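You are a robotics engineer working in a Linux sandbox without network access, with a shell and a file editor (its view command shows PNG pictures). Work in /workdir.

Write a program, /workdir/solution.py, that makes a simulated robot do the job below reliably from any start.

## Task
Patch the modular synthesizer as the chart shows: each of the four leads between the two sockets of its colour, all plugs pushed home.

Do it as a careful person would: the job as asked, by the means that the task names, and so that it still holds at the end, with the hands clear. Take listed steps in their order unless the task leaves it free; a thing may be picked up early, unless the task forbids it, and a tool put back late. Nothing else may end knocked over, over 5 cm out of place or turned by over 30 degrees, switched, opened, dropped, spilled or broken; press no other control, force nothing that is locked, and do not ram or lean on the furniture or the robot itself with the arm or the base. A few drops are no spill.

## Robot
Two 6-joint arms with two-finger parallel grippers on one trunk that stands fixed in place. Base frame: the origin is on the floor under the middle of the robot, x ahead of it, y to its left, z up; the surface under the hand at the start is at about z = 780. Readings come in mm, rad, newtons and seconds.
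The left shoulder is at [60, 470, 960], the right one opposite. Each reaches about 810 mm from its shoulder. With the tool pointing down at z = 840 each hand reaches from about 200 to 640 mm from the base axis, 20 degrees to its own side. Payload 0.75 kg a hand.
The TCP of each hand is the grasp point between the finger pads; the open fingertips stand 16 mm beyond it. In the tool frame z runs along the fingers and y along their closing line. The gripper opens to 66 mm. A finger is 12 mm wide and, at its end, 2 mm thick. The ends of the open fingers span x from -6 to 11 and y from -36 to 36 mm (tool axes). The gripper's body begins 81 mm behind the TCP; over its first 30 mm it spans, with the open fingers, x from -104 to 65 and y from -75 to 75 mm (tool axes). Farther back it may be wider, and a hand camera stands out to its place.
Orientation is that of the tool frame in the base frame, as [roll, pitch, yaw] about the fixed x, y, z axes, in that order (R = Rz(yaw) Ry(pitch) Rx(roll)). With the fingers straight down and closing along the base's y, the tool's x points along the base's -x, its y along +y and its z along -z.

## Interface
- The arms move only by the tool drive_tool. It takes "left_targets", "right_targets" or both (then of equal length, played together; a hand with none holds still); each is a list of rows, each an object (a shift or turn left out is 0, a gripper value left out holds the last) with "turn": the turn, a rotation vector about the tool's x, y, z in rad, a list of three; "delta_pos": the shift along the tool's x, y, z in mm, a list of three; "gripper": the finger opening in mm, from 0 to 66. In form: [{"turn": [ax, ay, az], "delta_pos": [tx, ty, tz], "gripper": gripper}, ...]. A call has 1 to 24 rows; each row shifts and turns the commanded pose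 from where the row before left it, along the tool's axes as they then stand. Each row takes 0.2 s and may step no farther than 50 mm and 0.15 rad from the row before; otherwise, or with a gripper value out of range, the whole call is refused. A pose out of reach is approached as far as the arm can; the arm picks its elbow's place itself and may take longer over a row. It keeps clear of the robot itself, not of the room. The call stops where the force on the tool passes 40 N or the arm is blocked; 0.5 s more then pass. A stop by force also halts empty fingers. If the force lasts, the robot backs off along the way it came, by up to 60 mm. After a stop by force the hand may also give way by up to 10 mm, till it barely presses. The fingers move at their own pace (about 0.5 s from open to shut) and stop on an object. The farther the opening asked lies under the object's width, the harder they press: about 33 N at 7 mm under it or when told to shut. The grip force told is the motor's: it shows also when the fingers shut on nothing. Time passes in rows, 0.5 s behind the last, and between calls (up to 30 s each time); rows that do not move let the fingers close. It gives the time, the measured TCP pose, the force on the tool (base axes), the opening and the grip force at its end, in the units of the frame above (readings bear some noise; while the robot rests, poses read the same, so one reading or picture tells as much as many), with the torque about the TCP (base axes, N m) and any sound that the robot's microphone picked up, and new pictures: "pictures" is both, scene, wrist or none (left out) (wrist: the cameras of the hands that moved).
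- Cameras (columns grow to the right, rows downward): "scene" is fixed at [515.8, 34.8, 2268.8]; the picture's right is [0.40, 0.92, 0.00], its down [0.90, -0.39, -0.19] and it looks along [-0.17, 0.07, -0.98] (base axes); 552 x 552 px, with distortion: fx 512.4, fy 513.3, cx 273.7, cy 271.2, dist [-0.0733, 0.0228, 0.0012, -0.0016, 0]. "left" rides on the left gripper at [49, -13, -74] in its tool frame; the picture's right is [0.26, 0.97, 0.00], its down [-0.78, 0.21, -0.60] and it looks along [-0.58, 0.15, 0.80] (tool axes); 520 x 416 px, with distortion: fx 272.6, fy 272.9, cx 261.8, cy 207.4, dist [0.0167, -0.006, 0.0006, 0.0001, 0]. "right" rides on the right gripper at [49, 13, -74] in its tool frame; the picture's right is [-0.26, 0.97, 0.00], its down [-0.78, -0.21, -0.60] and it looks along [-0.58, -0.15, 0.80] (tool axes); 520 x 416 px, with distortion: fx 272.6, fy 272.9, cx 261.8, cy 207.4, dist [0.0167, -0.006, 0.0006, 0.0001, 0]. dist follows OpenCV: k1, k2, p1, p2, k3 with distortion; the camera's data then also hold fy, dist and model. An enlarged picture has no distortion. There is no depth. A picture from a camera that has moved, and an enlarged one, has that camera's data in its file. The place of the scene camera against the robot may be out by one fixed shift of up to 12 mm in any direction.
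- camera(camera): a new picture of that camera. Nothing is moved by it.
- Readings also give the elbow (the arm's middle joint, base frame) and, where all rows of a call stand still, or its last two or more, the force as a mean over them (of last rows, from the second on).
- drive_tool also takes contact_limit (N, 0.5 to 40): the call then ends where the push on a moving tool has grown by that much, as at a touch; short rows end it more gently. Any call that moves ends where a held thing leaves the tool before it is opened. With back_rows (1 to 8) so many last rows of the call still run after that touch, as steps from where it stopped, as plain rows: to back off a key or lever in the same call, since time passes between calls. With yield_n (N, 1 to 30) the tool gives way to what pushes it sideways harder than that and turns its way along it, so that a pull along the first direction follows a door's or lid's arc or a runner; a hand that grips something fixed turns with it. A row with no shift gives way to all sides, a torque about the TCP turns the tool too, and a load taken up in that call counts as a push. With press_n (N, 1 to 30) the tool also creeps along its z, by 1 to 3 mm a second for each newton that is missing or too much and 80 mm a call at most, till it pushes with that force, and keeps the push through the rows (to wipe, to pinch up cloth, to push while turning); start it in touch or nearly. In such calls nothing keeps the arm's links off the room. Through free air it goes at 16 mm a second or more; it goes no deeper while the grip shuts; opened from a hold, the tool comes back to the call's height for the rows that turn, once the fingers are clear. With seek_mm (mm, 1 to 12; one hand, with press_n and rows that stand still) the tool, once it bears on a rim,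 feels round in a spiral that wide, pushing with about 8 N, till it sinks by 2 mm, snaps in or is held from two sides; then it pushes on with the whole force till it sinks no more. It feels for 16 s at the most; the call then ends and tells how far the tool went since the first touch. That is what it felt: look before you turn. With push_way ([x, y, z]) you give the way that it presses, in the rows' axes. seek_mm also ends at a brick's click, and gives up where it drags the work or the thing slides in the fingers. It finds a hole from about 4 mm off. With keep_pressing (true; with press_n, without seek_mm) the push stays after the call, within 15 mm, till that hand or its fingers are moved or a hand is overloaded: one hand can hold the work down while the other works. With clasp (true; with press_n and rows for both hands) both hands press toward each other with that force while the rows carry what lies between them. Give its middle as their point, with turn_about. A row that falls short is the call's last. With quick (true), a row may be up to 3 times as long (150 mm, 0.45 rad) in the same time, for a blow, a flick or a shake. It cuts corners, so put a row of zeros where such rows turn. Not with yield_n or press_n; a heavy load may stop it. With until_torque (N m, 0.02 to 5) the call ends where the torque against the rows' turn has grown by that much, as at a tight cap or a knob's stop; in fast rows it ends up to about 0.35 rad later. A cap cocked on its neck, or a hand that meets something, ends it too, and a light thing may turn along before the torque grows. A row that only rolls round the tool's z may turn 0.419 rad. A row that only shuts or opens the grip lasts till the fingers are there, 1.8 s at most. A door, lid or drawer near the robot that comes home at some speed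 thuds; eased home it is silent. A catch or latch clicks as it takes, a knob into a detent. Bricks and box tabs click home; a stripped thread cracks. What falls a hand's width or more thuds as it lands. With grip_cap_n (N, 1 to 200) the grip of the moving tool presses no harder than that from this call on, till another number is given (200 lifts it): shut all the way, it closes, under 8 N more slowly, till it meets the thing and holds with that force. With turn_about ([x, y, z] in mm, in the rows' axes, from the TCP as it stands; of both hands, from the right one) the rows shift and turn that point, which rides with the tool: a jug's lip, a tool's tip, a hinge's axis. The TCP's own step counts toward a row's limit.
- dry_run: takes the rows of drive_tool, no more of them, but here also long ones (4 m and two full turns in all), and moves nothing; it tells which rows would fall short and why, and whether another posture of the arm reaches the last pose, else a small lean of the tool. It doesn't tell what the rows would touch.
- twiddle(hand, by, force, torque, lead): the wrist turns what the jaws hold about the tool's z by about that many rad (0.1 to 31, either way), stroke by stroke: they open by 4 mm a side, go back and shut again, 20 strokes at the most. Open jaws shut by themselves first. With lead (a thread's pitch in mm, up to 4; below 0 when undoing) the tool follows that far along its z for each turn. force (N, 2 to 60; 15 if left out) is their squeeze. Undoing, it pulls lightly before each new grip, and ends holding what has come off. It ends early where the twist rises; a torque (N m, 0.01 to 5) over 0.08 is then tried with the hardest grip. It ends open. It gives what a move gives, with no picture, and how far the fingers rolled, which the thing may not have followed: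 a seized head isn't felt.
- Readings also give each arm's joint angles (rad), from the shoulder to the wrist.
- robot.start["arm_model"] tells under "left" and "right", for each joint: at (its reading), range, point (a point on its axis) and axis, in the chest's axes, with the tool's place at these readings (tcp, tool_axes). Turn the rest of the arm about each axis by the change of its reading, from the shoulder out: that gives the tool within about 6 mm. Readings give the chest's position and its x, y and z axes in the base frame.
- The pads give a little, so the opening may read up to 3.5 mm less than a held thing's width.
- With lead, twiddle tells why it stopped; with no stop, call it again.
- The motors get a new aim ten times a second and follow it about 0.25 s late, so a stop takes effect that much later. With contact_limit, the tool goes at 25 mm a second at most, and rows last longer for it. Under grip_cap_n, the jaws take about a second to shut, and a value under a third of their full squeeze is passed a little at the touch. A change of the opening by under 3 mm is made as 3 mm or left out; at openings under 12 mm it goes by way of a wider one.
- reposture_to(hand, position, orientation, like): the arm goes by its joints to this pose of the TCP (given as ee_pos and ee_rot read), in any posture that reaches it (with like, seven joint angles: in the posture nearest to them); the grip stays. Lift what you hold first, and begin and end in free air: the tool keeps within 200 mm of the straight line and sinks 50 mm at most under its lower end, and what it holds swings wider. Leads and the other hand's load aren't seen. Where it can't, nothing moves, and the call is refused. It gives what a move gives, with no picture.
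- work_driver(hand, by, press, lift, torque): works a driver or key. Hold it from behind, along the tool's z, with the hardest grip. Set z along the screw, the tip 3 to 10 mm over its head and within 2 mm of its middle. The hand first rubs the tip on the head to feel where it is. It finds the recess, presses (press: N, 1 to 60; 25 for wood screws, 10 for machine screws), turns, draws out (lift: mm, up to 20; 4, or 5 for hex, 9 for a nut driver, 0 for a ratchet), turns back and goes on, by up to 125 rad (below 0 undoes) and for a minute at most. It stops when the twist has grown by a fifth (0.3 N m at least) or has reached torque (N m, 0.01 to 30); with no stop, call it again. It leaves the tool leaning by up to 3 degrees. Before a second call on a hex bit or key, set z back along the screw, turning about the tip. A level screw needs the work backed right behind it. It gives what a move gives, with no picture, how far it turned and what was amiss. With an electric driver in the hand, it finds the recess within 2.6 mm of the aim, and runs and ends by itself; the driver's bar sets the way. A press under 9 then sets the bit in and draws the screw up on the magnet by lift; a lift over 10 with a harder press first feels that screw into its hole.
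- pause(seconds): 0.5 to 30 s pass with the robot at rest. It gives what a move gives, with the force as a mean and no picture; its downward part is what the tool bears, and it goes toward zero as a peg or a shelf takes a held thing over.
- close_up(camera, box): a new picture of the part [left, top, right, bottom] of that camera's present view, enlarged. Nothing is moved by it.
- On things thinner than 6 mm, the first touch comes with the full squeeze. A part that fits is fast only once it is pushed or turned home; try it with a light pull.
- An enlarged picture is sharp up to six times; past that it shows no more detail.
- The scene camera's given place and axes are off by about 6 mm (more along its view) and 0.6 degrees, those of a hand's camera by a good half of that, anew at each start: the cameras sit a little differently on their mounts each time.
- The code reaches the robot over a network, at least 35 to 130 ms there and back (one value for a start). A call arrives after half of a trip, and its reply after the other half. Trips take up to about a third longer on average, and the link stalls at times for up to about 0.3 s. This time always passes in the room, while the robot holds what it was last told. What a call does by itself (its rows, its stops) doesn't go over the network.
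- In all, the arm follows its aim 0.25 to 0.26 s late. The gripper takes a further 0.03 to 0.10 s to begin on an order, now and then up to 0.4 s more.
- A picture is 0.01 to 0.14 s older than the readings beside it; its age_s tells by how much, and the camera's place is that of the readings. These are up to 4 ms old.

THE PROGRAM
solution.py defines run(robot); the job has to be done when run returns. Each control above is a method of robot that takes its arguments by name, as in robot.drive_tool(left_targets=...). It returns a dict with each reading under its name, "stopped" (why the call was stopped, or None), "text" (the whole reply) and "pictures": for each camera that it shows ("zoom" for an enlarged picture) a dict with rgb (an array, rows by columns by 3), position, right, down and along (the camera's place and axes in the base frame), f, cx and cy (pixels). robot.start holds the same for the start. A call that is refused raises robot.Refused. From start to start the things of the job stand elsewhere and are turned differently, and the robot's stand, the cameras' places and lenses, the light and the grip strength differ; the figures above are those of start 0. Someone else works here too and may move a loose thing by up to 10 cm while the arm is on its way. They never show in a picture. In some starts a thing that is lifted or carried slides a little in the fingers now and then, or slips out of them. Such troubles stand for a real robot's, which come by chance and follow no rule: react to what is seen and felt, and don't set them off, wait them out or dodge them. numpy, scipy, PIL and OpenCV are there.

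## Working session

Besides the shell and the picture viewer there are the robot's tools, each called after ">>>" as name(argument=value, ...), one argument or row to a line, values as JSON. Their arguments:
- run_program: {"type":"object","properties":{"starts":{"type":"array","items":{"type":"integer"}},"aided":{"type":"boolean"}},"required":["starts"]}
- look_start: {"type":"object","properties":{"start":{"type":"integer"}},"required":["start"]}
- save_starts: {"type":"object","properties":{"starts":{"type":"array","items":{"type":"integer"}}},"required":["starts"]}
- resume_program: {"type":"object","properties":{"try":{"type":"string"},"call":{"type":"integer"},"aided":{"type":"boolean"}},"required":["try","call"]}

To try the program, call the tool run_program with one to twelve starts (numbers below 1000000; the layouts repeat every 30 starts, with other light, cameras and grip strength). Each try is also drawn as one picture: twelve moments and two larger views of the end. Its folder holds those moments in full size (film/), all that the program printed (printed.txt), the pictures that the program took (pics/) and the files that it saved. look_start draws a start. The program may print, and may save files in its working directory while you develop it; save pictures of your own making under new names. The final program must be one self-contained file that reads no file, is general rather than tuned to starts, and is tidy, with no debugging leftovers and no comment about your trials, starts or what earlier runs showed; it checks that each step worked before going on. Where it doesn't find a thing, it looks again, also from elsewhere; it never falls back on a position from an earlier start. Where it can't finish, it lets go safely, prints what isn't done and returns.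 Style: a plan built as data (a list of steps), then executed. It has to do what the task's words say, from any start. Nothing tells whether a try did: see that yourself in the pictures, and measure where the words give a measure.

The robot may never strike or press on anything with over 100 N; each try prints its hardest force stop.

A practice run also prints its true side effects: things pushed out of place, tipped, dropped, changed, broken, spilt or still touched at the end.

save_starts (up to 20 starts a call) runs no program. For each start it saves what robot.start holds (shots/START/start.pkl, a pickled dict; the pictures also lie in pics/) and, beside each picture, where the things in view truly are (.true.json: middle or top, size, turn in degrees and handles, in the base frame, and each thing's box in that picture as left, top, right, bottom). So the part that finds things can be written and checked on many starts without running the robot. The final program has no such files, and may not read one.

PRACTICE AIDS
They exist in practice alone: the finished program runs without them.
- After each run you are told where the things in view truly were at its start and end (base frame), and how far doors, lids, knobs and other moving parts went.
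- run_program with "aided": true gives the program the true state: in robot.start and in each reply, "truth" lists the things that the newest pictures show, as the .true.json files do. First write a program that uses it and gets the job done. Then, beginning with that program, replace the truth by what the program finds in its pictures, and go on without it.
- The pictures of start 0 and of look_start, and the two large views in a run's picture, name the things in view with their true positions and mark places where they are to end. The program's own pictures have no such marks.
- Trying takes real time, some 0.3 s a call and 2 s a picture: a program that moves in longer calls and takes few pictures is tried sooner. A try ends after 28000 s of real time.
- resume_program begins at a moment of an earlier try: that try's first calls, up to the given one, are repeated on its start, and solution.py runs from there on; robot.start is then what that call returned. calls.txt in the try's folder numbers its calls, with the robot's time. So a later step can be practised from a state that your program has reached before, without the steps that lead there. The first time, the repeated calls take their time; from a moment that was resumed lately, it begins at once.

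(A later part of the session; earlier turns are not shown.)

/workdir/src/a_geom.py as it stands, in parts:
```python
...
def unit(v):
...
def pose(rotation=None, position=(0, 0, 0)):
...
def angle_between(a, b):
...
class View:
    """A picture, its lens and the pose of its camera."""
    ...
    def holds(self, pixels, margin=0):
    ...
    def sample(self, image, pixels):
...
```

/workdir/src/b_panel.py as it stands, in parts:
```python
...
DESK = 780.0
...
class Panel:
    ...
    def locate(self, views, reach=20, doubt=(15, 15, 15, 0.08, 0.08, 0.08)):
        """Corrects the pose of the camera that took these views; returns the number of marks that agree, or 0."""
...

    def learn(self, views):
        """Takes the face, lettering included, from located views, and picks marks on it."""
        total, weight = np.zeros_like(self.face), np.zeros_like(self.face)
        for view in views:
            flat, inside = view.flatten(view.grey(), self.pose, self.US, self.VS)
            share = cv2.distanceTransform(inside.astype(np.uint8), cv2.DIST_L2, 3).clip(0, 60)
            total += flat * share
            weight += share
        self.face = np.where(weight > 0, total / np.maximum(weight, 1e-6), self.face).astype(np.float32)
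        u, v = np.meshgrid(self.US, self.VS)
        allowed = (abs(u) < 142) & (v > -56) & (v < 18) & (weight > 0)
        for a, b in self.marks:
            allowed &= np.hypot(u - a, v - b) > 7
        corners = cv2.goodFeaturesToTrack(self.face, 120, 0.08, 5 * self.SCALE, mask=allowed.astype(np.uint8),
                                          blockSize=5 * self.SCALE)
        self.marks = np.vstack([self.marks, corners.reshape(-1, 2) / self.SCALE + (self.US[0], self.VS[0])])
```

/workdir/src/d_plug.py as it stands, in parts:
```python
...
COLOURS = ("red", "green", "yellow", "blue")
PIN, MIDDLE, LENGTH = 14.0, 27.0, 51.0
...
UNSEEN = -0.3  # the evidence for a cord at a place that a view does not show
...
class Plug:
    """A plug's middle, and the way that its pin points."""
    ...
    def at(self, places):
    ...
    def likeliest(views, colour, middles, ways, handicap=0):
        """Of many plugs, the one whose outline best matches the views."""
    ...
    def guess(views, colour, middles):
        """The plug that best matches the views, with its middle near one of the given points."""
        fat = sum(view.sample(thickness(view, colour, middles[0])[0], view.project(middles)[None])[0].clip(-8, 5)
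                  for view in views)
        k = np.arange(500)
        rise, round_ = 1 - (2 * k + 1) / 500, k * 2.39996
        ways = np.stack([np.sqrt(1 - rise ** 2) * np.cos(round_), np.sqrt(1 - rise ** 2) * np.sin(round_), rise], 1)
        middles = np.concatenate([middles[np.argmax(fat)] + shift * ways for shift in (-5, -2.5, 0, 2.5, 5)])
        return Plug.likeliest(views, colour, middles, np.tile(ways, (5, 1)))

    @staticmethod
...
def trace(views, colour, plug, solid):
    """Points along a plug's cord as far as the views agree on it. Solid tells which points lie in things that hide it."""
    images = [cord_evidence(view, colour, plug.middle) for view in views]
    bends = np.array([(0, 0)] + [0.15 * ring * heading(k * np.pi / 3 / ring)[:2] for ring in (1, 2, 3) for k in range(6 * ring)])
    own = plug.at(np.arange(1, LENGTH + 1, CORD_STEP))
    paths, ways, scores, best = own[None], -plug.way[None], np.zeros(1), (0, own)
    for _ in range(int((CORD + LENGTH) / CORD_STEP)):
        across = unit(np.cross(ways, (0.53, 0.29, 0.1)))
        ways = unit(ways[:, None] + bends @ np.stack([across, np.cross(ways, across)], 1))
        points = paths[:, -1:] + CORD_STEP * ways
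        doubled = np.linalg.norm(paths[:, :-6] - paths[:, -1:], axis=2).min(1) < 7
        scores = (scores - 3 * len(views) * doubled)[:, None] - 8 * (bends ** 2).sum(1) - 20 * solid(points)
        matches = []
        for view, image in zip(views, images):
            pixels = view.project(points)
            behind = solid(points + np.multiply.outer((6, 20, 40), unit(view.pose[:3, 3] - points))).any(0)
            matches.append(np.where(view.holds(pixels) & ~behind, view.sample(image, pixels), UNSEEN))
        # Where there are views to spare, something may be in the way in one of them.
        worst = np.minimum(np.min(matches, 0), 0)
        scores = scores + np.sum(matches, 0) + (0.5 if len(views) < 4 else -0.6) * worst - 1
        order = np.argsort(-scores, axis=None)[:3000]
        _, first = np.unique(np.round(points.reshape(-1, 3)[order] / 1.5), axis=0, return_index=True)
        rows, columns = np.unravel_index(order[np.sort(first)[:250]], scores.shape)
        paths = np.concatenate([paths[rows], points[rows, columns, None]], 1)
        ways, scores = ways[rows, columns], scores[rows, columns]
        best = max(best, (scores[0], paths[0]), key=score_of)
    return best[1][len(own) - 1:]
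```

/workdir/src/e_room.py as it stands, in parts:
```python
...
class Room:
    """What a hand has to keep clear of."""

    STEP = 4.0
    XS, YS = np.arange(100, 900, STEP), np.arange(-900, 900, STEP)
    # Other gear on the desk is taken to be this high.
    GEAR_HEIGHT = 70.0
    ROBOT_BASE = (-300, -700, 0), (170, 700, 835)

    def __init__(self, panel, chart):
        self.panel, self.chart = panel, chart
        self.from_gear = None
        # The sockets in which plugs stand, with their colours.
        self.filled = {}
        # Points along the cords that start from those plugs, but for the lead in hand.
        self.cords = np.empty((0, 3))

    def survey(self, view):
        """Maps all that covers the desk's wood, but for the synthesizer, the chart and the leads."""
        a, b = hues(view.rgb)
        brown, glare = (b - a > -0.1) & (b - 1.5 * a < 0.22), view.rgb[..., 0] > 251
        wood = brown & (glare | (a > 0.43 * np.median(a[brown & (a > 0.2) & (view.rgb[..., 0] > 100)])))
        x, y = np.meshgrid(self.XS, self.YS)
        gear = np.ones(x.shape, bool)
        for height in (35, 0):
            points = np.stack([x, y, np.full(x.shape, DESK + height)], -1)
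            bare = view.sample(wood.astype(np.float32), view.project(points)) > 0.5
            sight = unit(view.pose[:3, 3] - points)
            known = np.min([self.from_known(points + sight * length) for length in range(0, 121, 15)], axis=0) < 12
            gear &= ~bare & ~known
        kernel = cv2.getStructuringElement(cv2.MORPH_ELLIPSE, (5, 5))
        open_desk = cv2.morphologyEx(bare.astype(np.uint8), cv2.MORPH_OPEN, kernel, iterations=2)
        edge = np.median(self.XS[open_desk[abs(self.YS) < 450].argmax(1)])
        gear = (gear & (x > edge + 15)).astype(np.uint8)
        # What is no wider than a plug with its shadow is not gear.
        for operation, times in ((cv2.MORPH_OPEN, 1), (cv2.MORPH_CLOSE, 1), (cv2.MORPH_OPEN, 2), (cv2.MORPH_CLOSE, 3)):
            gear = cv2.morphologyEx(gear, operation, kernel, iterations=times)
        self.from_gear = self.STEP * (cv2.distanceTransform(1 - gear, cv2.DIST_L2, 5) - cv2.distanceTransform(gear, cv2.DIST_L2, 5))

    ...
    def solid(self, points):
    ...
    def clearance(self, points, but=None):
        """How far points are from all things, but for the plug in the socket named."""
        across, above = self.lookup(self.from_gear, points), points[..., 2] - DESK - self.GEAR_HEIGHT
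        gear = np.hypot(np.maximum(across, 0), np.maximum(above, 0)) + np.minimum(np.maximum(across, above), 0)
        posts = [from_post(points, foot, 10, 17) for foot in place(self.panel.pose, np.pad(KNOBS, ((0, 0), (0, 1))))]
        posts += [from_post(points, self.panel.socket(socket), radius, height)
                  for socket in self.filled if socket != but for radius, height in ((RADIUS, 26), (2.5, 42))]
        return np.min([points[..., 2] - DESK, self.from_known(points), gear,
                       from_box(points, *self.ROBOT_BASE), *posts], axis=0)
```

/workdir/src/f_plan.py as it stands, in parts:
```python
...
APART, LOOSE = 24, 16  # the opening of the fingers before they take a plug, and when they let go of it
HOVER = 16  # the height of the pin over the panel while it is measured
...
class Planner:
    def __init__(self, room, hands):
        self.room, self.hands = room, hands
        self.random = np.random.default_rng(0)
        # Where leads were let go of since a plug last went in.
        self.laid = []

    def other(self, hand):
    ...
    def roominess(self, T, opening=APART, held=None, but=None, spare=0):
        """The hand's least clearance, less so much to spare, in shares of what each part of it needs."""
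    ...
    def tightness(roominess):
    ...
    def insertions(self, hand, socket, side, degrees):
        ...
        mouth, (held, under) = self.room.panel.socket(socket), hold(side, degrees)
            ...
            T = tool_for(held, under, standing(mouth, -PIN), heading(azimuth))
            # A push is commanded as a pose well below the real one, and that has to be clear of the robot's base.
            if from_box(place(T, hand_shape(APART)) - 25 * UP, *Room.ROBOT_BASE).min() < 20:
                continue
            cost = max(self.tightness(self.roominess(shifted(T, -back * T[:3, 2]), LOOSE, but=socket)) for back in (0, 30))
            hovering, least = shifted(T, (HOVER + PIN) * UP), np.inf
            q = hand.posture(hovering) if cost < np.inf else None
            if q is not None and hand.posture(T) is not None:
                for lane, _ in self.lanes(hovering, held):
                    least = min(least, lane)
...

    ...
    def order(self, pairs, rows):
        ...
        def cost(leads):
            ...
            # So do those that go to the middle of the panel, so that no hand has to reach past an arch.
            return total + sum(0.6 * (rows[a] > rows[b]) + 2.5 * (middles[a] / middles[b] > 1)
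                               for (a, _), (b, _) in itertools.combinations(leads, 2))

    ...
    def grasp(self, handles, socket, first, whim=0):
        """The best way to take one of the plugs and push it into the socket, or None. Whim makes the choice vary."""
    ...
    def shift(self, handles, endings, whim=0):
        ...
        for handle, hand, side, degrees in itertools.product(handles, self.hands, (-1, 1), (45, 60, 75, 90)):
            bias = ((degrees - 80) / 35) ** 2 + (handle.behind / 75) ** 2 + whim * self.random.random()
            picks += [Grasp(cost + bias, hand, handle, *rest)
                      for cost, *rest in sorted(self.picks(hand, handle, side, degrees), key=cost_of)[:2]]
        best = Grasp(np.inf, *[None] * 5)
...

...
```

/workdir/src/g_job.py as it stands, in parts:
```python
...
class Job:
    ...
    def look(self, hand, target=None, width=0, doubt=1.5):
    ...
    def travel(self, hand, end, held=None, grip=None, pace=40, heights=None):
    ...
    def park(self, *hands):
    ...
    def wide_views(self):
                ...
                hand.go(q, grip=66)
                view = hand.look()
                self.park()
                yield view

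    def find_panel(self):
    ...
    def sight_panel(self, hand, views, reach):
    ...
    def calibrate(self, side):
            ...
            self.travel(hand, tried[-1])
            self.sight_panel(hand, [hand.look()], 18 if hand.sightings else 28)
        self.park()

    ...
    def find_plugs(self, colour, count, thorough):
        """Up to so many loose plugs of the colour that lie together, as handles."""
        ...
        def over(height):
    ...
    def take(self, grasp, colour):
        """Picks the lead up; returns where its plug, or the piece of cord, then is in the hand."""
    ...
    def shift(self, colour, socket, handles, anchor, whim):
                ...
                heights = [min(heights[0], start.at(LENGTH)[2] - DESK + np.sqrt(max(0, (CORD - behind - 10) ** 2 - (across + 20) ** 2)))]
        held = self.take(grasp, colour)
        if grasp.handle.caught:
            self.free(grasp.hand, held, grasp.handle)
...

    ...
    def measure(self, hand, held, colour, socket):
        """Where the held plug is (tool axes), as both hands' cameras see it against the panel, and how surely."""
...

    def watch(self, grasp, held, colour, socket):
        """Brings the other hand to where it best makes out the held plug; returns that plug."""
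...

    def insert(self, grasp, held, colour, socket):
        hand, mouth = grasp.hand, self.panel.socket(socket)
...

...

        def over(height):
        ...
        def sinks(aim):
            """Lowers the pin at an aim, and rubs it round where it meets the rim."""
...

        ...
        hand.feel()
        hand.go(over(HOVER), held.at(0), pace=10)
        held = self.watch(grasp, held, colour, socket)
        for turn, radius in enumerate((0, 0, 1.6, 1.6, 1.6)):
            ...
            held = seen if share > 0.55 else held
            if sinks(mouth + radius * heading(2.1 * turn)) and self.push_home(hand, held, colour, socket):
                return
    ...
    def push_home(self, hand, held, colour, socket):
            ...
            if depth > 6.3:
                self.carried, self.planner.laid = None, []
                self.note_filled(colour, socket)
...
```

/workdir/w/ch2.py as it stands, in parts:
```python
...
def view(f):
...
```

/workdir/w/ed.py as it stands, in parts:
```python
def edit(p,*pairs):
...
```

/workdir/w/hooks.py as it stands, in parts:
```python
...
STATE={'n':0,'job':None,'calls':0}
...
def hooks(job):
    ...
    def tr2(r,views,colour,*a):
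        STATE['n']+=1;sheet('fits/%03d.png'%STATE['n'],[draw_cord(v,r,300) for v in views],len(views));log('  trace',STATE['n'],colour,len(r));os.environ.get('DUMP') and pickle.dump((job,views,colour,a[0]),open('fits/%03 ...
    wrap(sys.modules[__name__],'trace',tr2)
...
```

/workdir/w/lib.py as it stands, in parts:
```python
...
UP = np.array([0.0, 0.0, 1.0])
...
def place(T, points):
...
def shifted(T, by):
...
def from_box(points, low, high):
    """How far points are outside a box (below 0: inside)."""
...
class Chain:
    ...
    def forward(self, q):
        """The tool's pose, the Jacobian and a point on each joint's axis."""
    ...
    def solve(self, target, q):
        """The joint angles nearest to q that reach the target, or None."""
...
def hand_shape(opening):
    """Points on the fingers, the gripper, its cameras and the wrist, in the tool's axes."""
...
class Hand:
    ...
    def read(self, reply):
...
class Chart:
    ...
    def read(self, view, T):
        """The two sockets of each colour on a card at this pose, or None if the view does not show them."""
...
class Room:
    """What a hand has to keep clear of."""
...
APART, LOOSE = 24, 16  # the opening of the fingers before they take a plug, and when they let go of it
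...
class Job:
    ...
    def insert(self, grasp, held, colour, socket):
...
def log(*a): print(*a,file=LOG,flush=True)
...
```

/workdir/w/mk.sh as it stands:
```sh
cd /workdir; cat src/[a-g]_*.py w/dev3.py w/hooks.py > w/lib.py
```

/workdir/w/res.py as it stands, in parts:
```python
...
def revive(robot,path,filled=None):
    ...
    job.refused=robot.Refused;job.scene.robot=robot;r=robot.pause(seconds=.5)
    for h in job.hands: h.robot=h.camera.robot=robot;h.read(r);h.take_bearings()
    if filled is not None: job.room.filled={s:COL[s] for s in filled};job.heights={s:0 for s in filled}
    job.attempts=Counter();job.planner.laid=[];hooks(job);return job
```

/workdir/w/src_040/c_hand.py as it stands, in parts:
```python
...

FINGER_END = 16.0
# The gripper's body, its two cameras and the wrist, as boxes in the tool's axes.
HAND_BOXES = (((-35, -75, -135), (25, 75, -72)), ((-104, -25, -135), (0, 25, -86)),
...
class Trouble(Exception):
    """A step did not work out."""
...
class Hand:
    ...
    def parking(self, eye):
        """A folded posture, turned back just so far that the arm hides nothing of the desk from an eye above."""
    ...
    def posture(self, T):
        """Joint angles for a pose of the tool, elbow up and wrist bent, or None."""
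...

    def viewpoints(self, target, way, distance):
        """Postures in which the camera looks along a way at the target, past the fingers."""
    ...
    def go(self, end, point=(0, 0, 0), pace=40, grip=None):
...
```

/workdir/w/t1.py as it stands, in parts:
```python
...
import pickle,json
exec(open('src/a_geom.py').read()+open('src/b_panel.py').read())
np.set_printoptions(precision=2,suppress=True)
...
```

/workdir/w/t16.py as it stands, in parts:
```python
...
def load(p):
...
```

View /tmp/m.png

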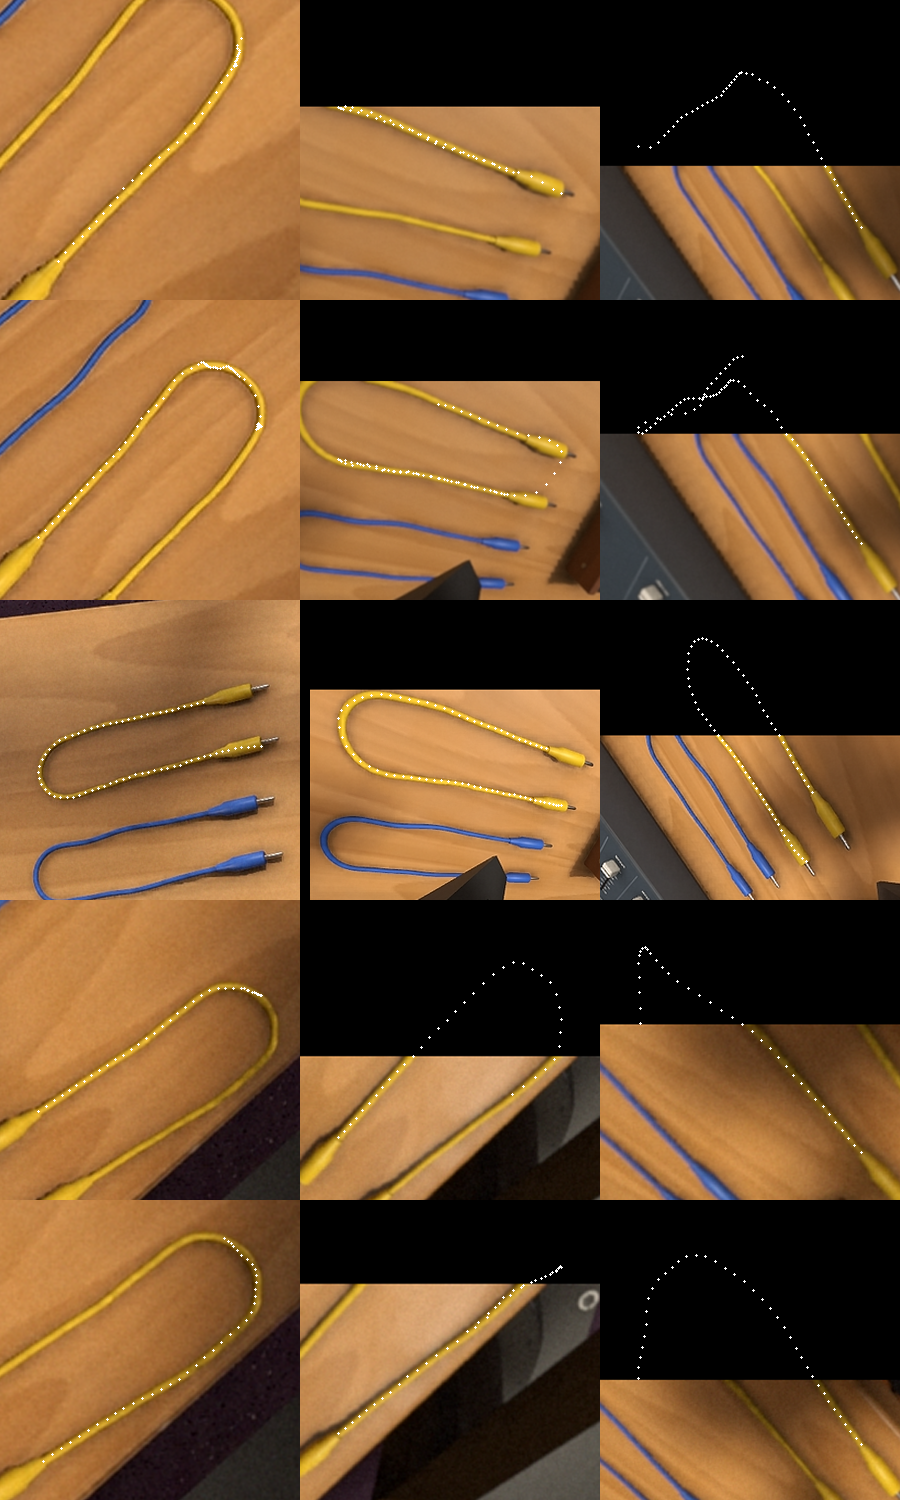

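```bash
cd /workdir; df -h /workdir | tail -1; grep -n -B14 -A3 "STOP call 91" runs/045_start64/log.txt | cut -c1-200; grep -n "GRASP" runs/045_start64/log.txt | head -1; echo; sed -n 1,32p runs/045_start67/log.txt | cut -c1-160; echo; awk '/STEP green filter sweep call 496/,/TROUBLE/' runs/045_start134/log.txt | grep -n "GRASP\|took\|held\|feel\|edge\|NOLOC" | cut -c1-170 | head -64
```

```text
/dev/vda        252G   14G   68G  18% /
61-   edge F0 miss [-0.65 -0.16  1.94] z 838.6 rot [-3.71  3.14  0.07] F [0.3 1.1 1. ]  
62-   edge F0 miss [-0.66 -0.12  1.81] z 837.9 rot [-2.43  3.65 -0.22] F [-1.   2.2  0.6]  
63-   edge F0 miss [-0.44 -0.22  0.72] z 836.1 rot [-2.42  3.53 -0.25] F [-0.7  2.4  0.5]  
64-   edge F0 miss [0.08 0.09 0.4 ] z 834.0 rot [0.8  0.31 1.03] F [0.2 1.9 1.2]  
65-   edge F0 miss [ 0.02  0.93 -0.81] z 830.7 rot [ 1.55 -1.93  1.91] F [-0.1  2.2  1. ]  
66-   edge F2 miss [-0.58  0.57 -2.6 ] z 829.4 rot [2.08 3.78 2.1 ] F [-0.6  0.8 -1.9]  
67-   edge F2 miss [-0.66 -0.66  2.33] z 829.2 rot [ 1.99  0.48 -1.48] F [-2.3  1.8  7.3]  
68-   edge F2 miss [-0.78  0.31 -2.81] z 829.2 rot [ 4.47 -0.76 -2.15] F [ 0.9 -2.4 -0.7]  
69-   edge F2 miss [-2.46  0.11  1.8 ] z 829.0 rot [-0.18 -2.82  3.5 ] F [-4.5  6.   6.7]  
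70-   edge F2 miss [-1.78 -1.34  0.15] z 827.1 rot [ 1.28  2.18 -5.5 ] F [-0.9 -3.1  3.4]  
71-   edge F5 miss [-0.16  0.23 -2.8 ] z 823.3 rot [ 6.48  0.75 -4.57] F [-0.3 -1.   4.7]  
72-   edge F7 miss [-0.24 -0.03 -0.25] z 822.1 rot [ 3.68 -2.76 -2.37] F [-2.3  2.2  9.2]  
73-   edge F9 miss [-0.26 -0.11  0.8 ] z 821.9 rot [ 3.68 -2.78 -0.38] F [-1.   0.1 10.1]  
74-   edge F11 miss [ 0.12 -0.04  0.5 ] z 821.4 rot [-0.51 -4.62  0.93] F [-1.1 -1.4 10.5]  
75: STOP call 91 out of reach
76- TROUBLE a pose was out of reach ['edge', 'send']
77-  out [-43. -20.  37.] 0.0
78-STEP red filter in call 99
48: GRASP 2.8s cost 2.8 twist 5 left plug 0 B52 room 0.0 az 24 q [ 0.24  0.2   2.64  1.76  0.52 -2.69] [ 1.3   0.64  1.48 -0.92  1.31 -1.06] post 0.90 340

  locate panel 0.91 [ 359.72 -149.38  830.  ]
  locate panel 0.88 [ 359.72 -149.38  830.  ]
  locate 39 [ 5.36 -7.69  7.82] [ 0.51  0.11 -0.66]
  locate chart 0.86 [363.99 408.91 835.  ]
  locate chart 0.80 [361.84 408.76 835.  ]
  NOLOC 0 [0. 0. 0.] [ 0. -0.  0.]
  NOLOC 0 [0. 0. 0.] [-0.  0. -0.]
  NOLOC 0 [0. 0. 0.] [ 0.  0. -0.]
  NOLOC 0 [0. 0. 0.] [0. 0. 0.]
  NOLOC 0 [0. 0. 0.] [-0. -0. -0.]
  NOLOC 0 [0. 0. 0.] [-0.  0. -0.]
  locate 71 [ -1.28 -25.28  -2.8 ] [-0.6  -1.55  0.5 ]
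  locate 76 [ 0.18 -3.33  2.84] [ 0.27  0.5  -0.36]
  locate 65 [-1.8  -0.3   0.58] [-0.52  0.11 -0.21]
 TROUBLE the left hand's camera does not find the panel ['attempt', 'calibrate']
  locate 59 [-0.37  0.33  0.03] [-0.12  0.09 -0.12]
  locate 48 [  1.4  -21.95  -6.89] [-1.36  1.66 -2.23]
  locate 19 [11.2   3.62 -1.36] [-1.34 -0.54 -0.9 ]
  locate 47 [ 1.19 -0.71  2.06] [ 0.17 -0.23 -0.33]
  locate 50 [0.03 0.62 0.49] [ 0.05 -0.04  0.  ]
  locate 88 [-0.25 -0.13  0.  ] [-0.   -0.    0.03]
  locate chart 0.86 [363.99 408.9  835.  ]
SURVEY 1
  locate chart 0.80 [361.85 408.75 835.  ]
  fit 1 sightlines red [-187.9  313.9  -46.2] [-0.51 -0.82 -0.25] moved [0.8  2.56 0.13] 15.9 deg [0.23]
  fit 2 sightlines red [-207.5  310.1  -45.4] [ 0.72 -0.59  0.37] moved [ 0.46 -5.06  0.58] 10.1 deg [0.14]
  fit 3 sightlines red [-247.2  316.5  -45.4] [ 0.59 -0.51 -0.63] moved [0.29 2.34 0.04] 11.0 deg [0.23]
  fit 4 sightlines red [-248.9  -47.4  -48. ] [ 0.9   0.12 -0.41] moved [-0.09  1.26 -0.08] 2.0 deg [0.96]
  fit 5 sightlines red [-245.8  -91.4  -48. ] [ 0.91  0.1  -0.41] moved [-0.15  0.93 -0.07] 1.6 deg [0.97]
  fit 6 sightlines red [-233.  -145.5  -52. ] [-0.33 -0.03  0.94] moved [ 0.47  1.77 -0.1 ] 6.4 deg [0.48]
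  fit 7 sightlines green [-208.8   69.1  -48.1] [ 0.89 -0.07 -0.45] moved [ 0.1   0.58 -0.02] 1.2 deg [0.97]
  fit 8 sightlines green [-217.8   26.   -48.1] [ 0.89 -0.08 -0.45] moved [ 0.08  0.57 -0.03] 1.0 deg [0.96]

19: GRASP 3.7s cost 10.6 twist 6 left plug 1 A60 room 0.0 az 24 q [0.36 0.52 1.87 0.59 0.92 1.07] [ 1.37  0.86  1.14 -1.07  1.53  2.08] post 0.82 340
22:   edge F1 miss [-1.8  -1.13  1.23] z 783.8 rot [-0.62  1.85 -9.8 ] F [-0.2 -0.4  1. ]  
23:   edge F1 miss [-2.35 -0.11 -0.98] z 781.6 rot [ 1.95  7.19 -7.  ] F [-3.1  0.1 -0.1]  
24:   edge F1 miss [-1.67 -0.23  0.23] z 782.8 rot [ 1.78  7.24 -7.21] F [-1.5 -0.3 -1.4]  
25:   edge F1 miss [-1.52 -0.96  0.35] z 782.9 rot [-0.78  6.42 -3.73] F [ 2.3 -1.9  0.2]  
27:  took [ 2.92  0.   12.67] [-0.97  0.    0.26] planned [ 2.07  0.   13.47] open 9.4
45: GRASP 4.0s cost 3.4 twist 18 left plug 1 A52 room 0.1 az 24 q [0.27 0.45 2.12 1.24 0.59 1.02] [ 1.34  0.81  1.15 -0.95  1.47  2.03] post 0.82 340
47:   edge F1 miss [-1.39 -0.06 -0.56] z 782.3 rot [ 0.7   7.05 -2.98] F [-1.6  0.7  1.3]  
49:  took [ 2.32  0.   15.8 ] [0.79 0.   0.61] planned [ 0.83  0.   16.36] open 9.4
51:  feel [ 7.33 14.7   7.83  1.43  0.56  2.44] sag [  0.18 -21.29   2.79   8.42  -1.58   0.04]
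55:  held [ 2.29 -0.34 13.37] [ 0.79 -0.    0.61] 0.81
60:  held [ 3.1  -0.51 11.84] [ 0.84 -0.    0.55] 0.68
61:   edge F0 miss [-1.53 -0.23  1.2 ] z 837.1 rot [-9.09 16.1  -3.42] F [-0.8  5.1  0.7]  
62:   edge F0 miss [0.59 0.61 0.28] z 834.8 rot [ 0.68 -0.46  0.56] F [-0.8  6.  -0.1]  
63:   edge F0 miss [ 0.65  0.65 -0.17] z 832.2 rot [ 3.04 -1.59  1.3 ] F [-1.5  5.4  0.9]  
64:   edge F0 miss [ 0.39 -0.13  0.83] z 832.8 rot [2.58 1.71 3.64] F [-0.1 -0.1 -0.8]  
65:   edge F0 miss [ 0.35 -0.85  2.1 ] z 832.4 rot [-3.8   0.48  1.76] F [-0.4  1.3 -0.1]  
66:   edge F0 miss [ 0.22 -0.41  0.53] z 832.5 rot [-2.83  0.99  3.43] F [ 0.4 -2.  -1.4]  
67:   edge F0 miss [ 0.32 -0.68  1.03] z 831.1 rot [-3.71 -3.03 -0.45] F [-0.7 -1.4  3. ]  
68:   edge F0 miss [ 0.27 -0.7   2.51] z 831.1 rot [ 0.56 -6.41 -0.2 ] F [-0.9  2.6  4.4]  
69:   edge F0 miss [ 0.29 -0.7   2.4 ] z 831.0 rot [ 0.47 -6.47 -2.11] F [ 1.1 -0.7  2.6]  
70:   edge F2 miss [ 0.27 -0.7   2.6 ] z 831.1 rot [ 0.56 -6.41 -0.2 ] F [-1.9  2.7  7. ]  
71:   edge F0 miss [ 0.27 -0.7   2.4 ] z 831.0 rot [ 0.56 -6.41 -0.19] F [-0.7  1.7  3.7]  
72:   edge F2 miss [ 0.27 -0.6   2.5 ] z 831.0 rot [ 0.56 -6.42 -0.16] F [-0.2 -1.   6.2]  
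73:   edge F2 miss [ 0.27 -0.6   2.5 ] z 831.0 rot [ 0.56 -6.42 -0.16] F [ 0.2 -0.6  6.5]  
74:   edge F2 miss [-1.45 -0.65  2.  ] z 831.0 rot [ 2.18 -5.51 -2.79] F [-2.1  1.2  6.6]  
75:   edge F2 miss [-0.66 -2.07  1.98] z 831.0 rot [-2.26  0.08 -5.3 ] F [ 1.2 -5.9  1.9]  
76:   edge F2 miss [ 1.01 -2.05  2.11] z 831.1 rot [-4.43 -1.15 -4.42] F [ 1. -3.  3.]  
77:   edge F2 miss [ 1.91 -0.6   2.01] z 831.1 rot [-3.03 -2.69 -5.55] F [-0.5  3.7  5.4]  
78:   edge F2 miss [1.39 0.96 1.9 ] z 831.0 rot [ 0.59 -5.27  1.64] F [-1.8  6.5  6.3]  
79:   edge F2 miss [-0.26  1.26  2.  ] z 831.0 rot [ 1.42 -5.95 -0.48] F [-3.2  6.6  7.3]  
80:   edge F2 miss [-1.44  0.03  1.99] z 831.0 rot [ 1.87 -4.54  1.11] F [-3.9  7.9  7. ]  
81:   edge F0 miss [ 0.07 -1.38 -0.76] z 836.2 rot [-7.58 -1.39 -3.24] F [ 1.4 -6.1 -2. ]  
86:  held [ 3.13 -0.77 11.21] [ 0.86 -0.01  0.51] 0.62
87:   edge F0 miss [-0.73  0.42 -0.11] z 836.9 rot [ 3.03 12.95  2.33] F [-1.2  4.5  0.6]  
88:   edge F0 miss [-0.46 -0.4   0.52] z 834.9 rot [ 1.34  9.68 -1.54] F [-0.3 -0.8  0.8]  
89:   edge F0 miss [-0.04  2.13 -2.01] z 830.4 rot [14.05  4.65 -0.49] F [-0.9  3.2  2.2]  
90:   edge F2 miss [-0.02  2.07 -1.61] z 830.4 rot [12.13  3.68  3.12] F [-0.4  1.8  0.6]  
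91:   edge F2 miss [ 0.08  2.08 -1.61] z 830.4 rot [9.25 3.29 4.96] F [ 1.4 -0.7 -0.4]  
92:   edge F2 miss [0.23 0.17 1.89] z 830.3 rot [ 0.96 -2.21  4.73] F [-3.5  5.3  6.9]  
93:   edge F2 miss [ 1.25 -1.28  2.04] z 830.3 rot [-2.11 -8.63 -0.29] F [ 1.8 -5.3  2.4]  
94:   edge F2 miss [ 2.74 -0.96  2.  ] z 830.3 rot [-1.21 -8.15  1.44] F [ 1.4 -3.4  1.5]  
95:   edge F2 miss [3.33 0.45 2.09] z 830.4 rot [-0.2  -7.59  5.02] F [0.5 2.3 2.5]  
96:   edge F2 miss [2.7  1.28 1.79] z 830.2 rot [ 1.03 -6.82  5.42] F [-0.9  7.4  5.1]  
97:   edge F2 miss [ 1.54 -0.02  2.08] z 830.3 rot [ 0.88 -6.73  3.15] F [-1.4  7.4  4.9]  
98:   edge F2 miss [ 0.36 -1.39  1.97] z 830.2 rot [-1.63 -0.04 -2.11] F [ 1.  -5.5  1.7]  
99:   edge F0 miss [ 0.46 -0.03 -3.02] z 833.7 rot [ 3.04  0.47 -0.94] F [ 0.6 -1.5 -2.1]  
104:  held [ 3.67 -0.89  9.78] [ 0.89 -0.01  0.46] 0.50
105:   edge F0 miss [0.38 0.27 1.1 ] z 837.2 rot [-3.56 -1.07  2.14] F [-0.2  0.4  1.4]  
106:   edge F0 miss [0.34 0.38 1.01] z 835.7 rot [-0.8   0.4  -0.64] F [-0.1  5.9  0.8]  
107:   edge F0 miss [0.46 0.62 1.22] z 834.4 rot [ 2.29 -0.25  0.72] F [-1.   5.2  0.6]  
108:   edge F0 miss [ 0.55 -0.25  1.31] z 833.2 rot [-6.33 -2.83  3.49] F [0.3 0.7 0.6]  
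109:   edge F0 miss [ 0.49 -0.7   1.99] z 832.7 rot [-7.42 -1.12  1.54] F [ 0.  -1.4  0.4]  
110:   edge F0 miss [ 0.37 -0.34  1.51] z 831.7 rot [-6.18 -0.49  1.27] F [-0.2 -1.4  0.7]  
111:   edge F0 miss [0.14 0.05 1.61] z 830.9 rot [-4.22  0.55 -1.22] F [0.2 3.1 2.1]  
112:   edge F2 miss [0.24 0.12 2.52] z 830.9 rot [-0.34 -4.2   0.39] F [-2.4  5.   5.7]  
113:   edge F2 miss [0.24 0.12 2.5 ] z 830.9 rot [-0.34 -4.2   0.39] F [-0.8  1.8  6.1]  
114:   edge F2 miss [-1.56  0.13  1.9 ] z 830.8 rot [-0.33 -4.2   0.4 ] F [-2.9  1.4  6.2]  
115:   edge F2 miss [-0.85 -0.98  2.01] z 830.8 rot [-3.45 -3.71 -1.67] F [ 1.2 -6.5  1.7]  
116:   edge F2 miss [ 0.77 -0.85  2.03] z 830.8 rot [-0.3  -7.75 -5.8 ] F [ 1.2 -4.6  5.5]  
117:   edge F2 miss [1.82 0.39 2.2 ] z 831.0 rot [ 4.57 -8.43 -2.2 ] F [0.9 2.7 5.3]  
118:   edge F2 miss [1.24 2.04 2.  ] z 831.0 rot [ 5.55 -9.03 -0.41] F [-0.7  7.2  5.7]  
119:   edge F2 miss [-0.45  2.25  1.98] z 831.0 rot [ 4.38 -7.34  4.53] F [-2.8  7.   5.9]  
120:   edge F2 miss [-1.58  1.03  1.9 ] z 830.9 rot [ 4.42 -7.32  5.5 ] F [-2.8  3.   6.4]  
```

```bash
cd /workdir; awk '/STEP green filter sweep call 496/,/TROUBLE/' runs/045_start134/log.txt | grep "measure\|held\|NOLOC" | cut -c1-170; grep -n "^91 " runs/045_start64/calls.txt; ls runs/045_start67/pics/*_left.png | head -8 | tr '\n' ' '; python - <<'E'
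import cv2,numpy as np,glob
L=open('/workdir/runs/045_start134/log.txt').read();L=L[L.index('STEP green filter sweep call 496'):];L=L[:L.index('TROUBLE')]
t=[int(l.split()[1]) for l in L.split('\n') if ' measure ' in l]
ims=[cv2.imread('/workdir/runs/045_start134/fits/%03d.png'%k) for k in t][:9]
while len(ims)%3: ims.append(ims[0]*0)
A=np.vstack([np.hstack(ims[k:k+3]) for k in range(0,len(ims),3)])
B=np.hstack([cv2.resize(cv2.imread(f),(480,384)) for f in sorted(glob.glob('/workdir/runs/045_start67/pics/0??_left.png'))[1:4]])
cv2.imwrite('/tmp/m.png',np.vstack([A,B]))
E
```

```text
  fit 114 measure green [-12.8 -42.7  47.9] [ 0.01  0.   -1.  ] moved [-1.6  -1.08  1.52] 0.2 deg [0.81 0.86]
  held [ 2.29 -0.34 13.37] [ 0.79 -0.    0.61] 0.81
  fit 115 measure green [-14.6 -42.8  35.3] [ 0.03 -0.07 -1.  ] moved [-1.35 -1.18  0.32] 4.6 deg [0.68 0.73]
  fit 116 measure green [-14.6 -42.8  35.3] [ 0.03 -0.07 -1.  ] moved [-1.22 -1.11  0.77] 0.3 deg [0.68 0.73]
  held [ 3.1  -0.51 11.84] [ 0.84 -0.    0.55] 0.68
  fit 117 measure green [-13.7 -42.7  36.4] [ 0.02 -0.04 -1.  ] moved [-0.19 -0.93  0.32] 2.5 deg [0.62 0.64]
  fit 118 measure green [-14.1 -42.   36.3] [-0.   -0.01 -1.  ] moved [-0.23 -0.79  0.26] 1.7 deg [0.41 0.73]
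  held [ 3.13 -0.77 11.21] [ 0.86 -0.01  0.51] 0.62
  fit 119 measure green [-14.4 -41.2  35.7] [-0.01  0.01 -1.  ] moved [ 0.38 -0.38  0.08] 0.9 deg [0.34 0.65]
  fit 120 measure green [-13.2 -42.5  35.9] [ 0.03 -0.06 -1.  ] moved [-0.9  -1.38 -0.06] 1.2 deg [0.5 0.5]
  held [ 3.67 -0.89  9.78] [ 0.89 -0.01  0.46] 0.50
  fit 121 measure green [-13.9 -42.9  35.3] [ 0.01 -0.04 -1.  ] moved [-0.64 -1.28  0.37] 2.3 deg [0.54 0.6 ]
  fit 122 measure green [-13.9 -43.   35.3] [ 0.02 -0.04 -1.  ] moved [-0.48 -1.15 -0.73] 3.1 deg [0.52 0.6 ]
  held [ 3.37 -0.91 10.06] [ 0.88 -0.01  0.48] 0.54
  fit 123 measure green [-13.6 -42.7  35.7] [ 0.03 -0.06 -1.  ] moved [-1.07 -1.43  0.39] 3.6 deg [0.5  0.49]
  fit 124 measure green [-13.6 -42.7  35.7] [ 0.03 -0.06 -1.  ] moved [-0.91 -1.36  0.2 ] 0.4 deg [0.51 0.53]
  held [ 3.54 -0.87  9.7 ] [ 0.89 -0.01  0.46] 0.51
91:91 173.0 s drive_tool
runs/045_start67/pics/000_left.png runs/045_start67/pics/014_left.png runs/045_start67/pics/019_left.png runs/045_start67/pics/023_left.png runs/045_start67/pics/027_left.png runs/045_start67/pics/030_left.png runs/045_start67/pics/034_left.png runs/045_start67/pics/038_left.png 
```

View /tmp/m.png

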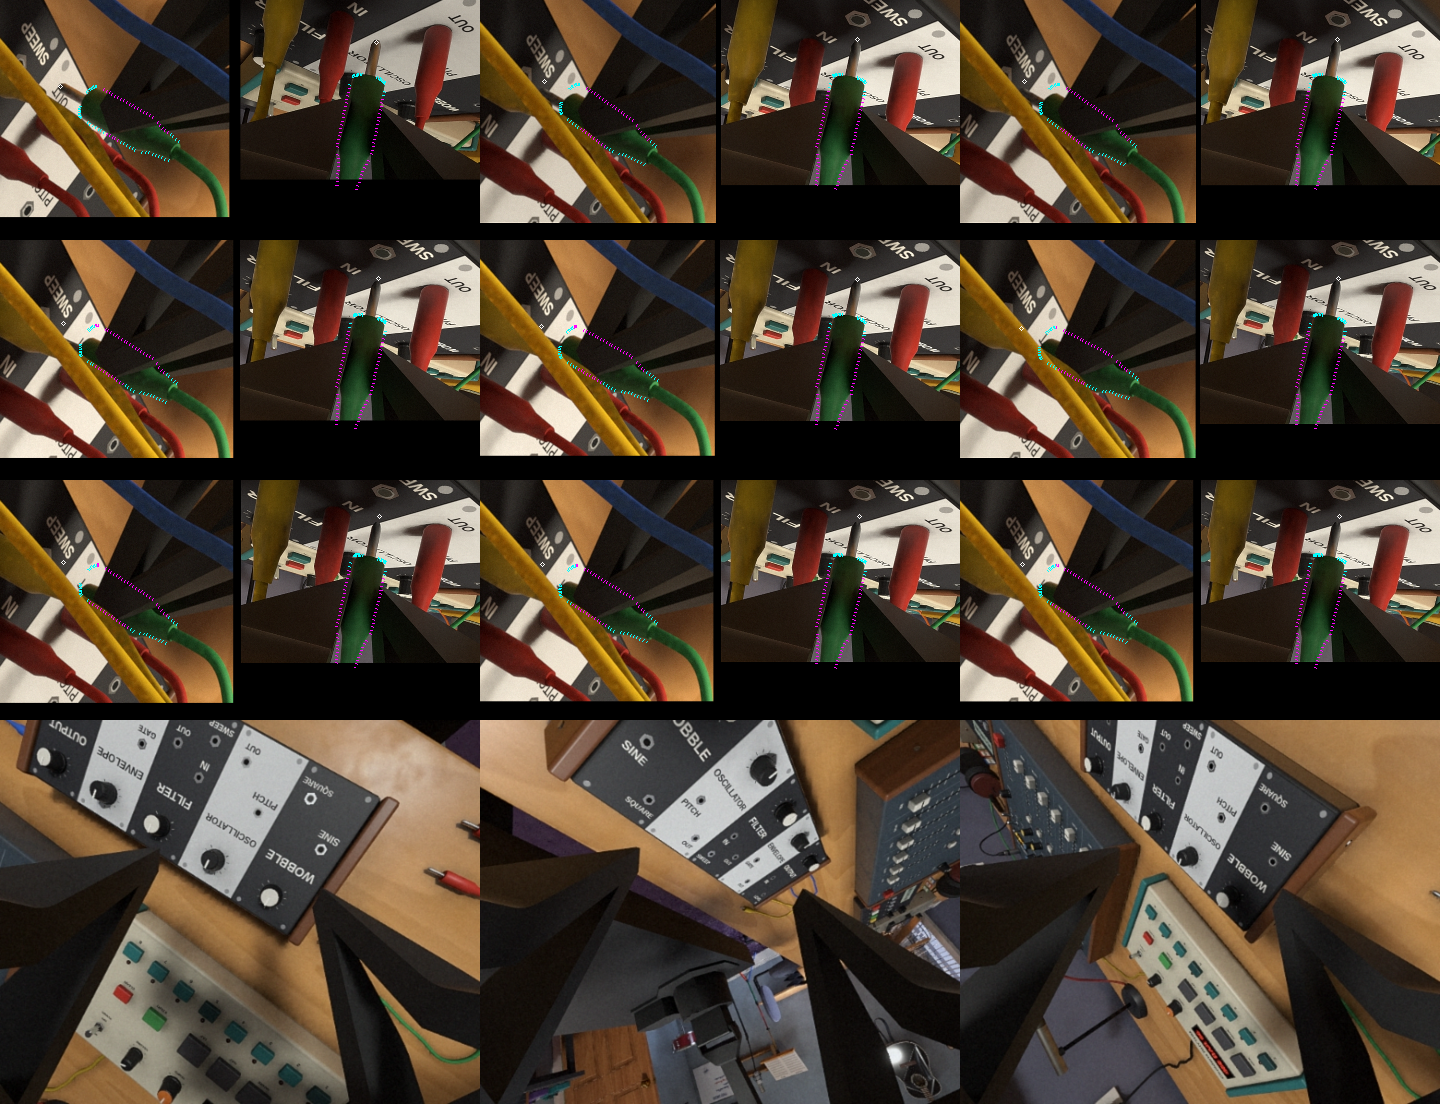

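```bash
cd /workdir; cat > w/base.py <<'E'
import sys;sys.path.insert(0,'/workdir/w')
from lib import *
import glob,re
out=[]
for d in sorted(glob.glob('/workdir/runs/03[89]_*')+glob.glob('/workdir/runs/045_*')):
    L=open(d+'/log.txt').read()
    for f in sorted(glob.glob(d+'/fits/way*.pkl')):
        job,end,held,side=pickle.load(open(f,'rb'));h=job.hands[side=='right']
        T=shifted(h.chain.forward(end)[0],-30*UP);q=h.chain.solve(T,end)
        if q is None: continue
        n=int(f[-8:-4]);stop=[int(x) for x in re.findall(r'STOP call (\d+) out of reach',L) if 0<int(x)-n<45]
        P=hand_shape(APART)
        a=from_box(place(T,P)-25*UP,*Room.ROBOT_BASE);b=from_box(place(h.told.forward(q+h.sag)[0],P)-25*UP,*Room.ROBOT_BASE)
        out.append((b.min().round(),a.min().round(),P[b.argmin()],(place(h.told.forward(q+h.sag)[0],P[b.argmin()])).round(),d[14:],n,stop))
out.sort(key=lambda o:o[0])
for o in out[:14]+[o for o in out[14:] if o[-1]]: print(*o)
print(len(out))
E
cd /tmp; python /workdir/w/base.py; sed -n '/^91 /p' /workdir/runs/045_start64/calls.txt; ls /workdir/runs/045_start64 | head -30 | tr '\n' ' '
```

```text
0.0 20.0 [-104.  -25. -132.] [170.  22. 852.] 045_start64 60 [91]
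6.0 21.0 [  50.   28. -112.] [173. -94. 866.] 045_start64 679 []
16.0 26.0 [  50.  -28. -112.] [179.  25. 874.] 045_start64 560 []
21.0 33.0 [ 66. -28. -88.] [ 191. -177.  860.] 045_start67 361 []
23.0 23.0 [-104.   25. -110.] [191. -69. 870.] 045_start67 218 []
25.0 37.0 [  50.   28. -112.] [193.  79. 870.] 045_start64 256 []
26.0 21.0 [-104.   25. -110.] [189. -14. 878.] 039_start12 524 []
27.0 22.0 [ 66. -28. -88.] [182.  13. 884.] 039_start39 693 []
27.0 44.0 [ 66.  28. -88.] [195.  49. 869.] 045_start64 413 []
27.0 21.0 [ 66. -28. -88.] [180.  13. 885.] 045_start99 821 []
28.0 23.0 [-104.   25. -132.] [195. -11. 873.] 045_start44 206 []
28.0 23.0 [ 25. -75. -72.] [193. -36. 875.] 045_start99 65 []
29.0 23.0 [-104.  -25. -132.] [199. -91. 853.] 039_start44 110 []
31.0 23.0 [ 25. -75. -72.] [195. -35. 879.] 039_start39 62 []
128
91 173.0 s drive_tool
calls.txt film film.png fits job0042.pkl job0099.pkl job0155.pkl job0221.pkl job0302.pkl job0378.pkl job0452.pkl job0528.pkl job0606.pkl log.txt pics printed.txt s01.png s02.png s03.png s04.png s05.png s06.png s07.png s08.png s09.png s10.png s11.png s12.png solution.py 
```

```bash
cd /workdir; find runs -name "*.tr" | wc -l; cat > /tmp/e4.py <<'E'
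import sys;sys.path.insert(0,'/workdir/w')
from ed import edit
edit('src/f_plan.py',
(("            # A push is commanded as a pose well below","                for lane, _ in self.lanes"),
'''            cost = max(self.tightness(self.roominess(shifted(T, -back * T[:3, 2]), LOOSE, but=socket)) for back in (0, 30))
            hovering, least = shifted(T, (HOVER + PIN) * UP), np.inf
            q, home = (hand.posture(each) if cost < np.inf else None for each in (hovering, T))
            if q is not None and home is not None and hand.may_push(home):
'''),
('''        # Where leads were let go of since a plug last went in.
        self.laid = []
''','''        # Where leads were reached for, and where they were let go of, since a plug last went in.
        self.picked, self.laid = [], []
'''),
("""            bias = ((degrees - 80) / 35) ** 2 + (handle.behind / 75) ** 2 + whim * self.random.random()
""","""            bias = ((degrees - 80) / 35) ** 2 + (handle.behind / 75) ** 2 + whim * self.random.random()
            bias += 3.5 * sum(np.linalg.norm(handle.plug.middle - old) < 18 for old in self.picked)
"""),
("+ 2.5 * (middles[a] / middles[b] > 1)","+ 6 * (middles[a] / middles[b] > 1)"))
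edit('src/c_hand.py',
('''    def viewpoints(self''','''    def may_push(self, q):
        """Whether a push is allowed here. It is commanded as a lower pose, which the robot wants clear of its base."""
        points = place(self.told.forward(q + self.sag)[0], hand_shape(24))
        return from_box(points - 25 * UP, *ROBOT_BASE).min() > 14

    def viewpoints(self'''),
('''FINGER_END = 16.0
''','''ROBOT_BASE = (-300, -700, 0), (170, 700, 835)
FINGER_END = 16.0
'''))
edit('src/e_room.py',("    ROBOT_BASE = (-300, -700, 0), (170, 700, 835)\n",""),("*self.ROBOT_BASE","*ROBOT_BASE"))
edit('src/b_panel.py',
('''    def learn(self, views):''','''    def locate_roughly(self, view):
        """The same for a camera whose pose may be far out: tries guesses all round it, and keeps the best."""
        given, found = view.pose, []
        for x, y in itertools.product((0, -22, 22), repeat=2):
            view.pose = shifted(given, (x, y, 0))
            found.append((self.locate([view], 18), view.pose))
        view.pose = max(found, key=score_of)[1]

    def learn(self, views):'''))
edit('src/d_plug.py',
("""        return Plug.likeliest(views, colour, middles, np.tile(ways, (5, 1)))
""","""        # A plug may hang with its pin down, but hardly stands on its tail.
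        return Plug.likeliest(views, colour, middles, np.tile(ways, (5, 1)), len(views) * np.tile(rise - 0.4, 5).clip(0))
"""),
("""            behind = solid(points + np.multiply.outer((6, 20, 40), unit(view.pose[:3, 3] - points))).any(0)
            matches.append(np.where(view.holds(pixels) & ~behind, view.sample(image, pixels), UNSEEN))
""","""            sight = unit(view.pose[:3, 3] - points)
            behind = solid(points + np.multiply.outer((6, 20, 40), sight)).any(0)
            match = np.where(view.holds(pixels) & ~behind, view.sample(image, pixels), UNSEEN)
            # A step along the line of sight stays on the same pixels, and proves nothing.
            matches.append(np.minimum(match, match * np.minimum(1, 1.4 * np.linalg.norm(np.cross(ways, sight), axis=2))))
"""),
("""        matches = []
""","""        # The cord of a plug that lies flat is likelier on the desk than in the air.
        scores = scores - 0.6 * (abs(plug.way[2]) < 0.12) * (points[..., 2] > DESK + 12)
        matches = []
"""))
edit('src/g_job.py',
("""            self.sight_panel(hand, [hand.look()], 18 if hand.sightings else 28)
""","""            view = hand.look()
            self.panel.locate_roughly(view)
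            self.sight_panel(hand, [view], 5)
"""),
("""        held = self.take(grasp, colour)
        if grasp.handle.caught:""","""        self.planner.picked.append(grasp.handle.plug.middle)
        held = self.take(grasp, colour)
        if grasp.handle.caught:"""),
("self.carried, self.planner.laid = None, []","self.carried, self.planner.picked, self.planner.laid = None, [], []"),
(("    def watch(self","    def insert(self"),
'''    def watch(self, hand, held, colour, socket, posts):
        """Brings the other hand to the post where it best makes out the held plug: (that plug, how surely, the post)."""
        watcher, tried = self.planner.other(hand), []
        while posts and len(tried) < 4:
            post = next((post for post in posts if all(angle_between(post.way, old.way) > 0.3 for *_, old in tried)), posts[0])
            posts = [other for other in posts if angle_between(post.way, other.way) > 0.1]
            self.travel(watcher, post.joints, grip=60)
            tried.append((*self.measure(hand, held, colour, socket), post))
            if tried[-1][1] > 0.6:
                break
        seen, share, best = max(tried, key=lambda sight: sight[1])
        if share < 0.38:
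            raise Trouble("the plug in the fingers cannot be made out")
        if best is not post:
            self.travel(watcher, best.joints)
        return seen, share, best

'''),
(("        hand.go(over(HOVER), held.at(0), pace=10)\n","            if sinks(mouth"),
'''        posts = grasp.posts
        for turn, radius in enumerate((0, 0, 0, 1.6, 1.6, 1.6)):
            if turn % 2 == 0:
                hand.go(over(HOVER), held.at(0), pace=10)
                held, sure, used = self.watch(hand, held, colour, socket, posts)
                posts = sorted(posts, key=lambda post: angle_between(post.way, used.way) < 0.3)
            hand.go(over(9), held.at(0), pace=10)
            seen, share = self.measure(hand, held, colour, socket)
            # A worse fit than before means that something is now in the way of the view.
            if share > max(0.55, min(sure - 0.1, 0.75)):
                held = seen
'''))
edit('w/res.py',("job.planner.laid=[];","job.planner.laid=[];job.planner.picked=[];job.chart.match=getattr(job.chart,'match',0.6);"),
("for h in job.hands: h.robot","for h in job.hands: h.parked=h.parking(job.scene.pose[:3,3]);h.robot"))
edit('w/hooks.py',("os.environ.get('DUMP') and ","STATE.get('dump') and "))
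E
python /tmp/e4.py; sh w/mk.sh; sed -n '/def insertions/,/def hardness/p' src/f_plan.py; cat > solution.py <<'E'
import sys;sys.path.insert(0,'/workdir/w')
from res import *
def run(robot):
    eye=np.array(View(robot.camera(camera='scene')['pictures']['scene']).pose[:3,3])
    path=min([('/workdir/runs/045_start159/job0044.pkl',(-19,382)),('/workdir/runs/045_start134/job0043.pkl',(125,276)),('/workdir/runs/045_start67/job0061.pkl',(133,166))],key=lambda o:np.linalg.norm(eye[:2]-o[1]))[0]
    robot.start['pictures']={}
    job=revive(robot,path);STATE['dump']=1
    for c in COLOURS: job.find_plugs(c,2,False)
    job.park()
E
```

```text
4
    def insertions(self, hand, socket, side, degrees):
        """The ways to push a held plug into a socket: (cost, approach, joint angles over the socket)."""
        mouth, (held, under) = self.room.panel.socket(socket), hold(side, degrees)
        for azimuth in np.radians(np.arange(-180, 180, 12)):
            T = tool_for(held, under, standing(mouth, -PIN), heading(azimuth))
            cost = max(self.tightness(self.roominess(shifted(T, -back * T[:3, 2]), LOOSE, but=socket)) for back in (0, 30))
            hovering, least = shifted(T, (HOVER + PIN) * UP), np.inf
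            q, home = (hand.posture(each) if cost < np.inf else None for each in (hovering, T))
            if q is not None and home is not None and hand.may_push(home):
                for lane, _ in self.lanes(hovering, held):
                    least = min(least, lane)
                    if least < 0.6:
                        break
                yield cost + 2 * self.strain(hand, q) + least, heading(azimuth), q

    def hardness(self, socket, grasps):
```

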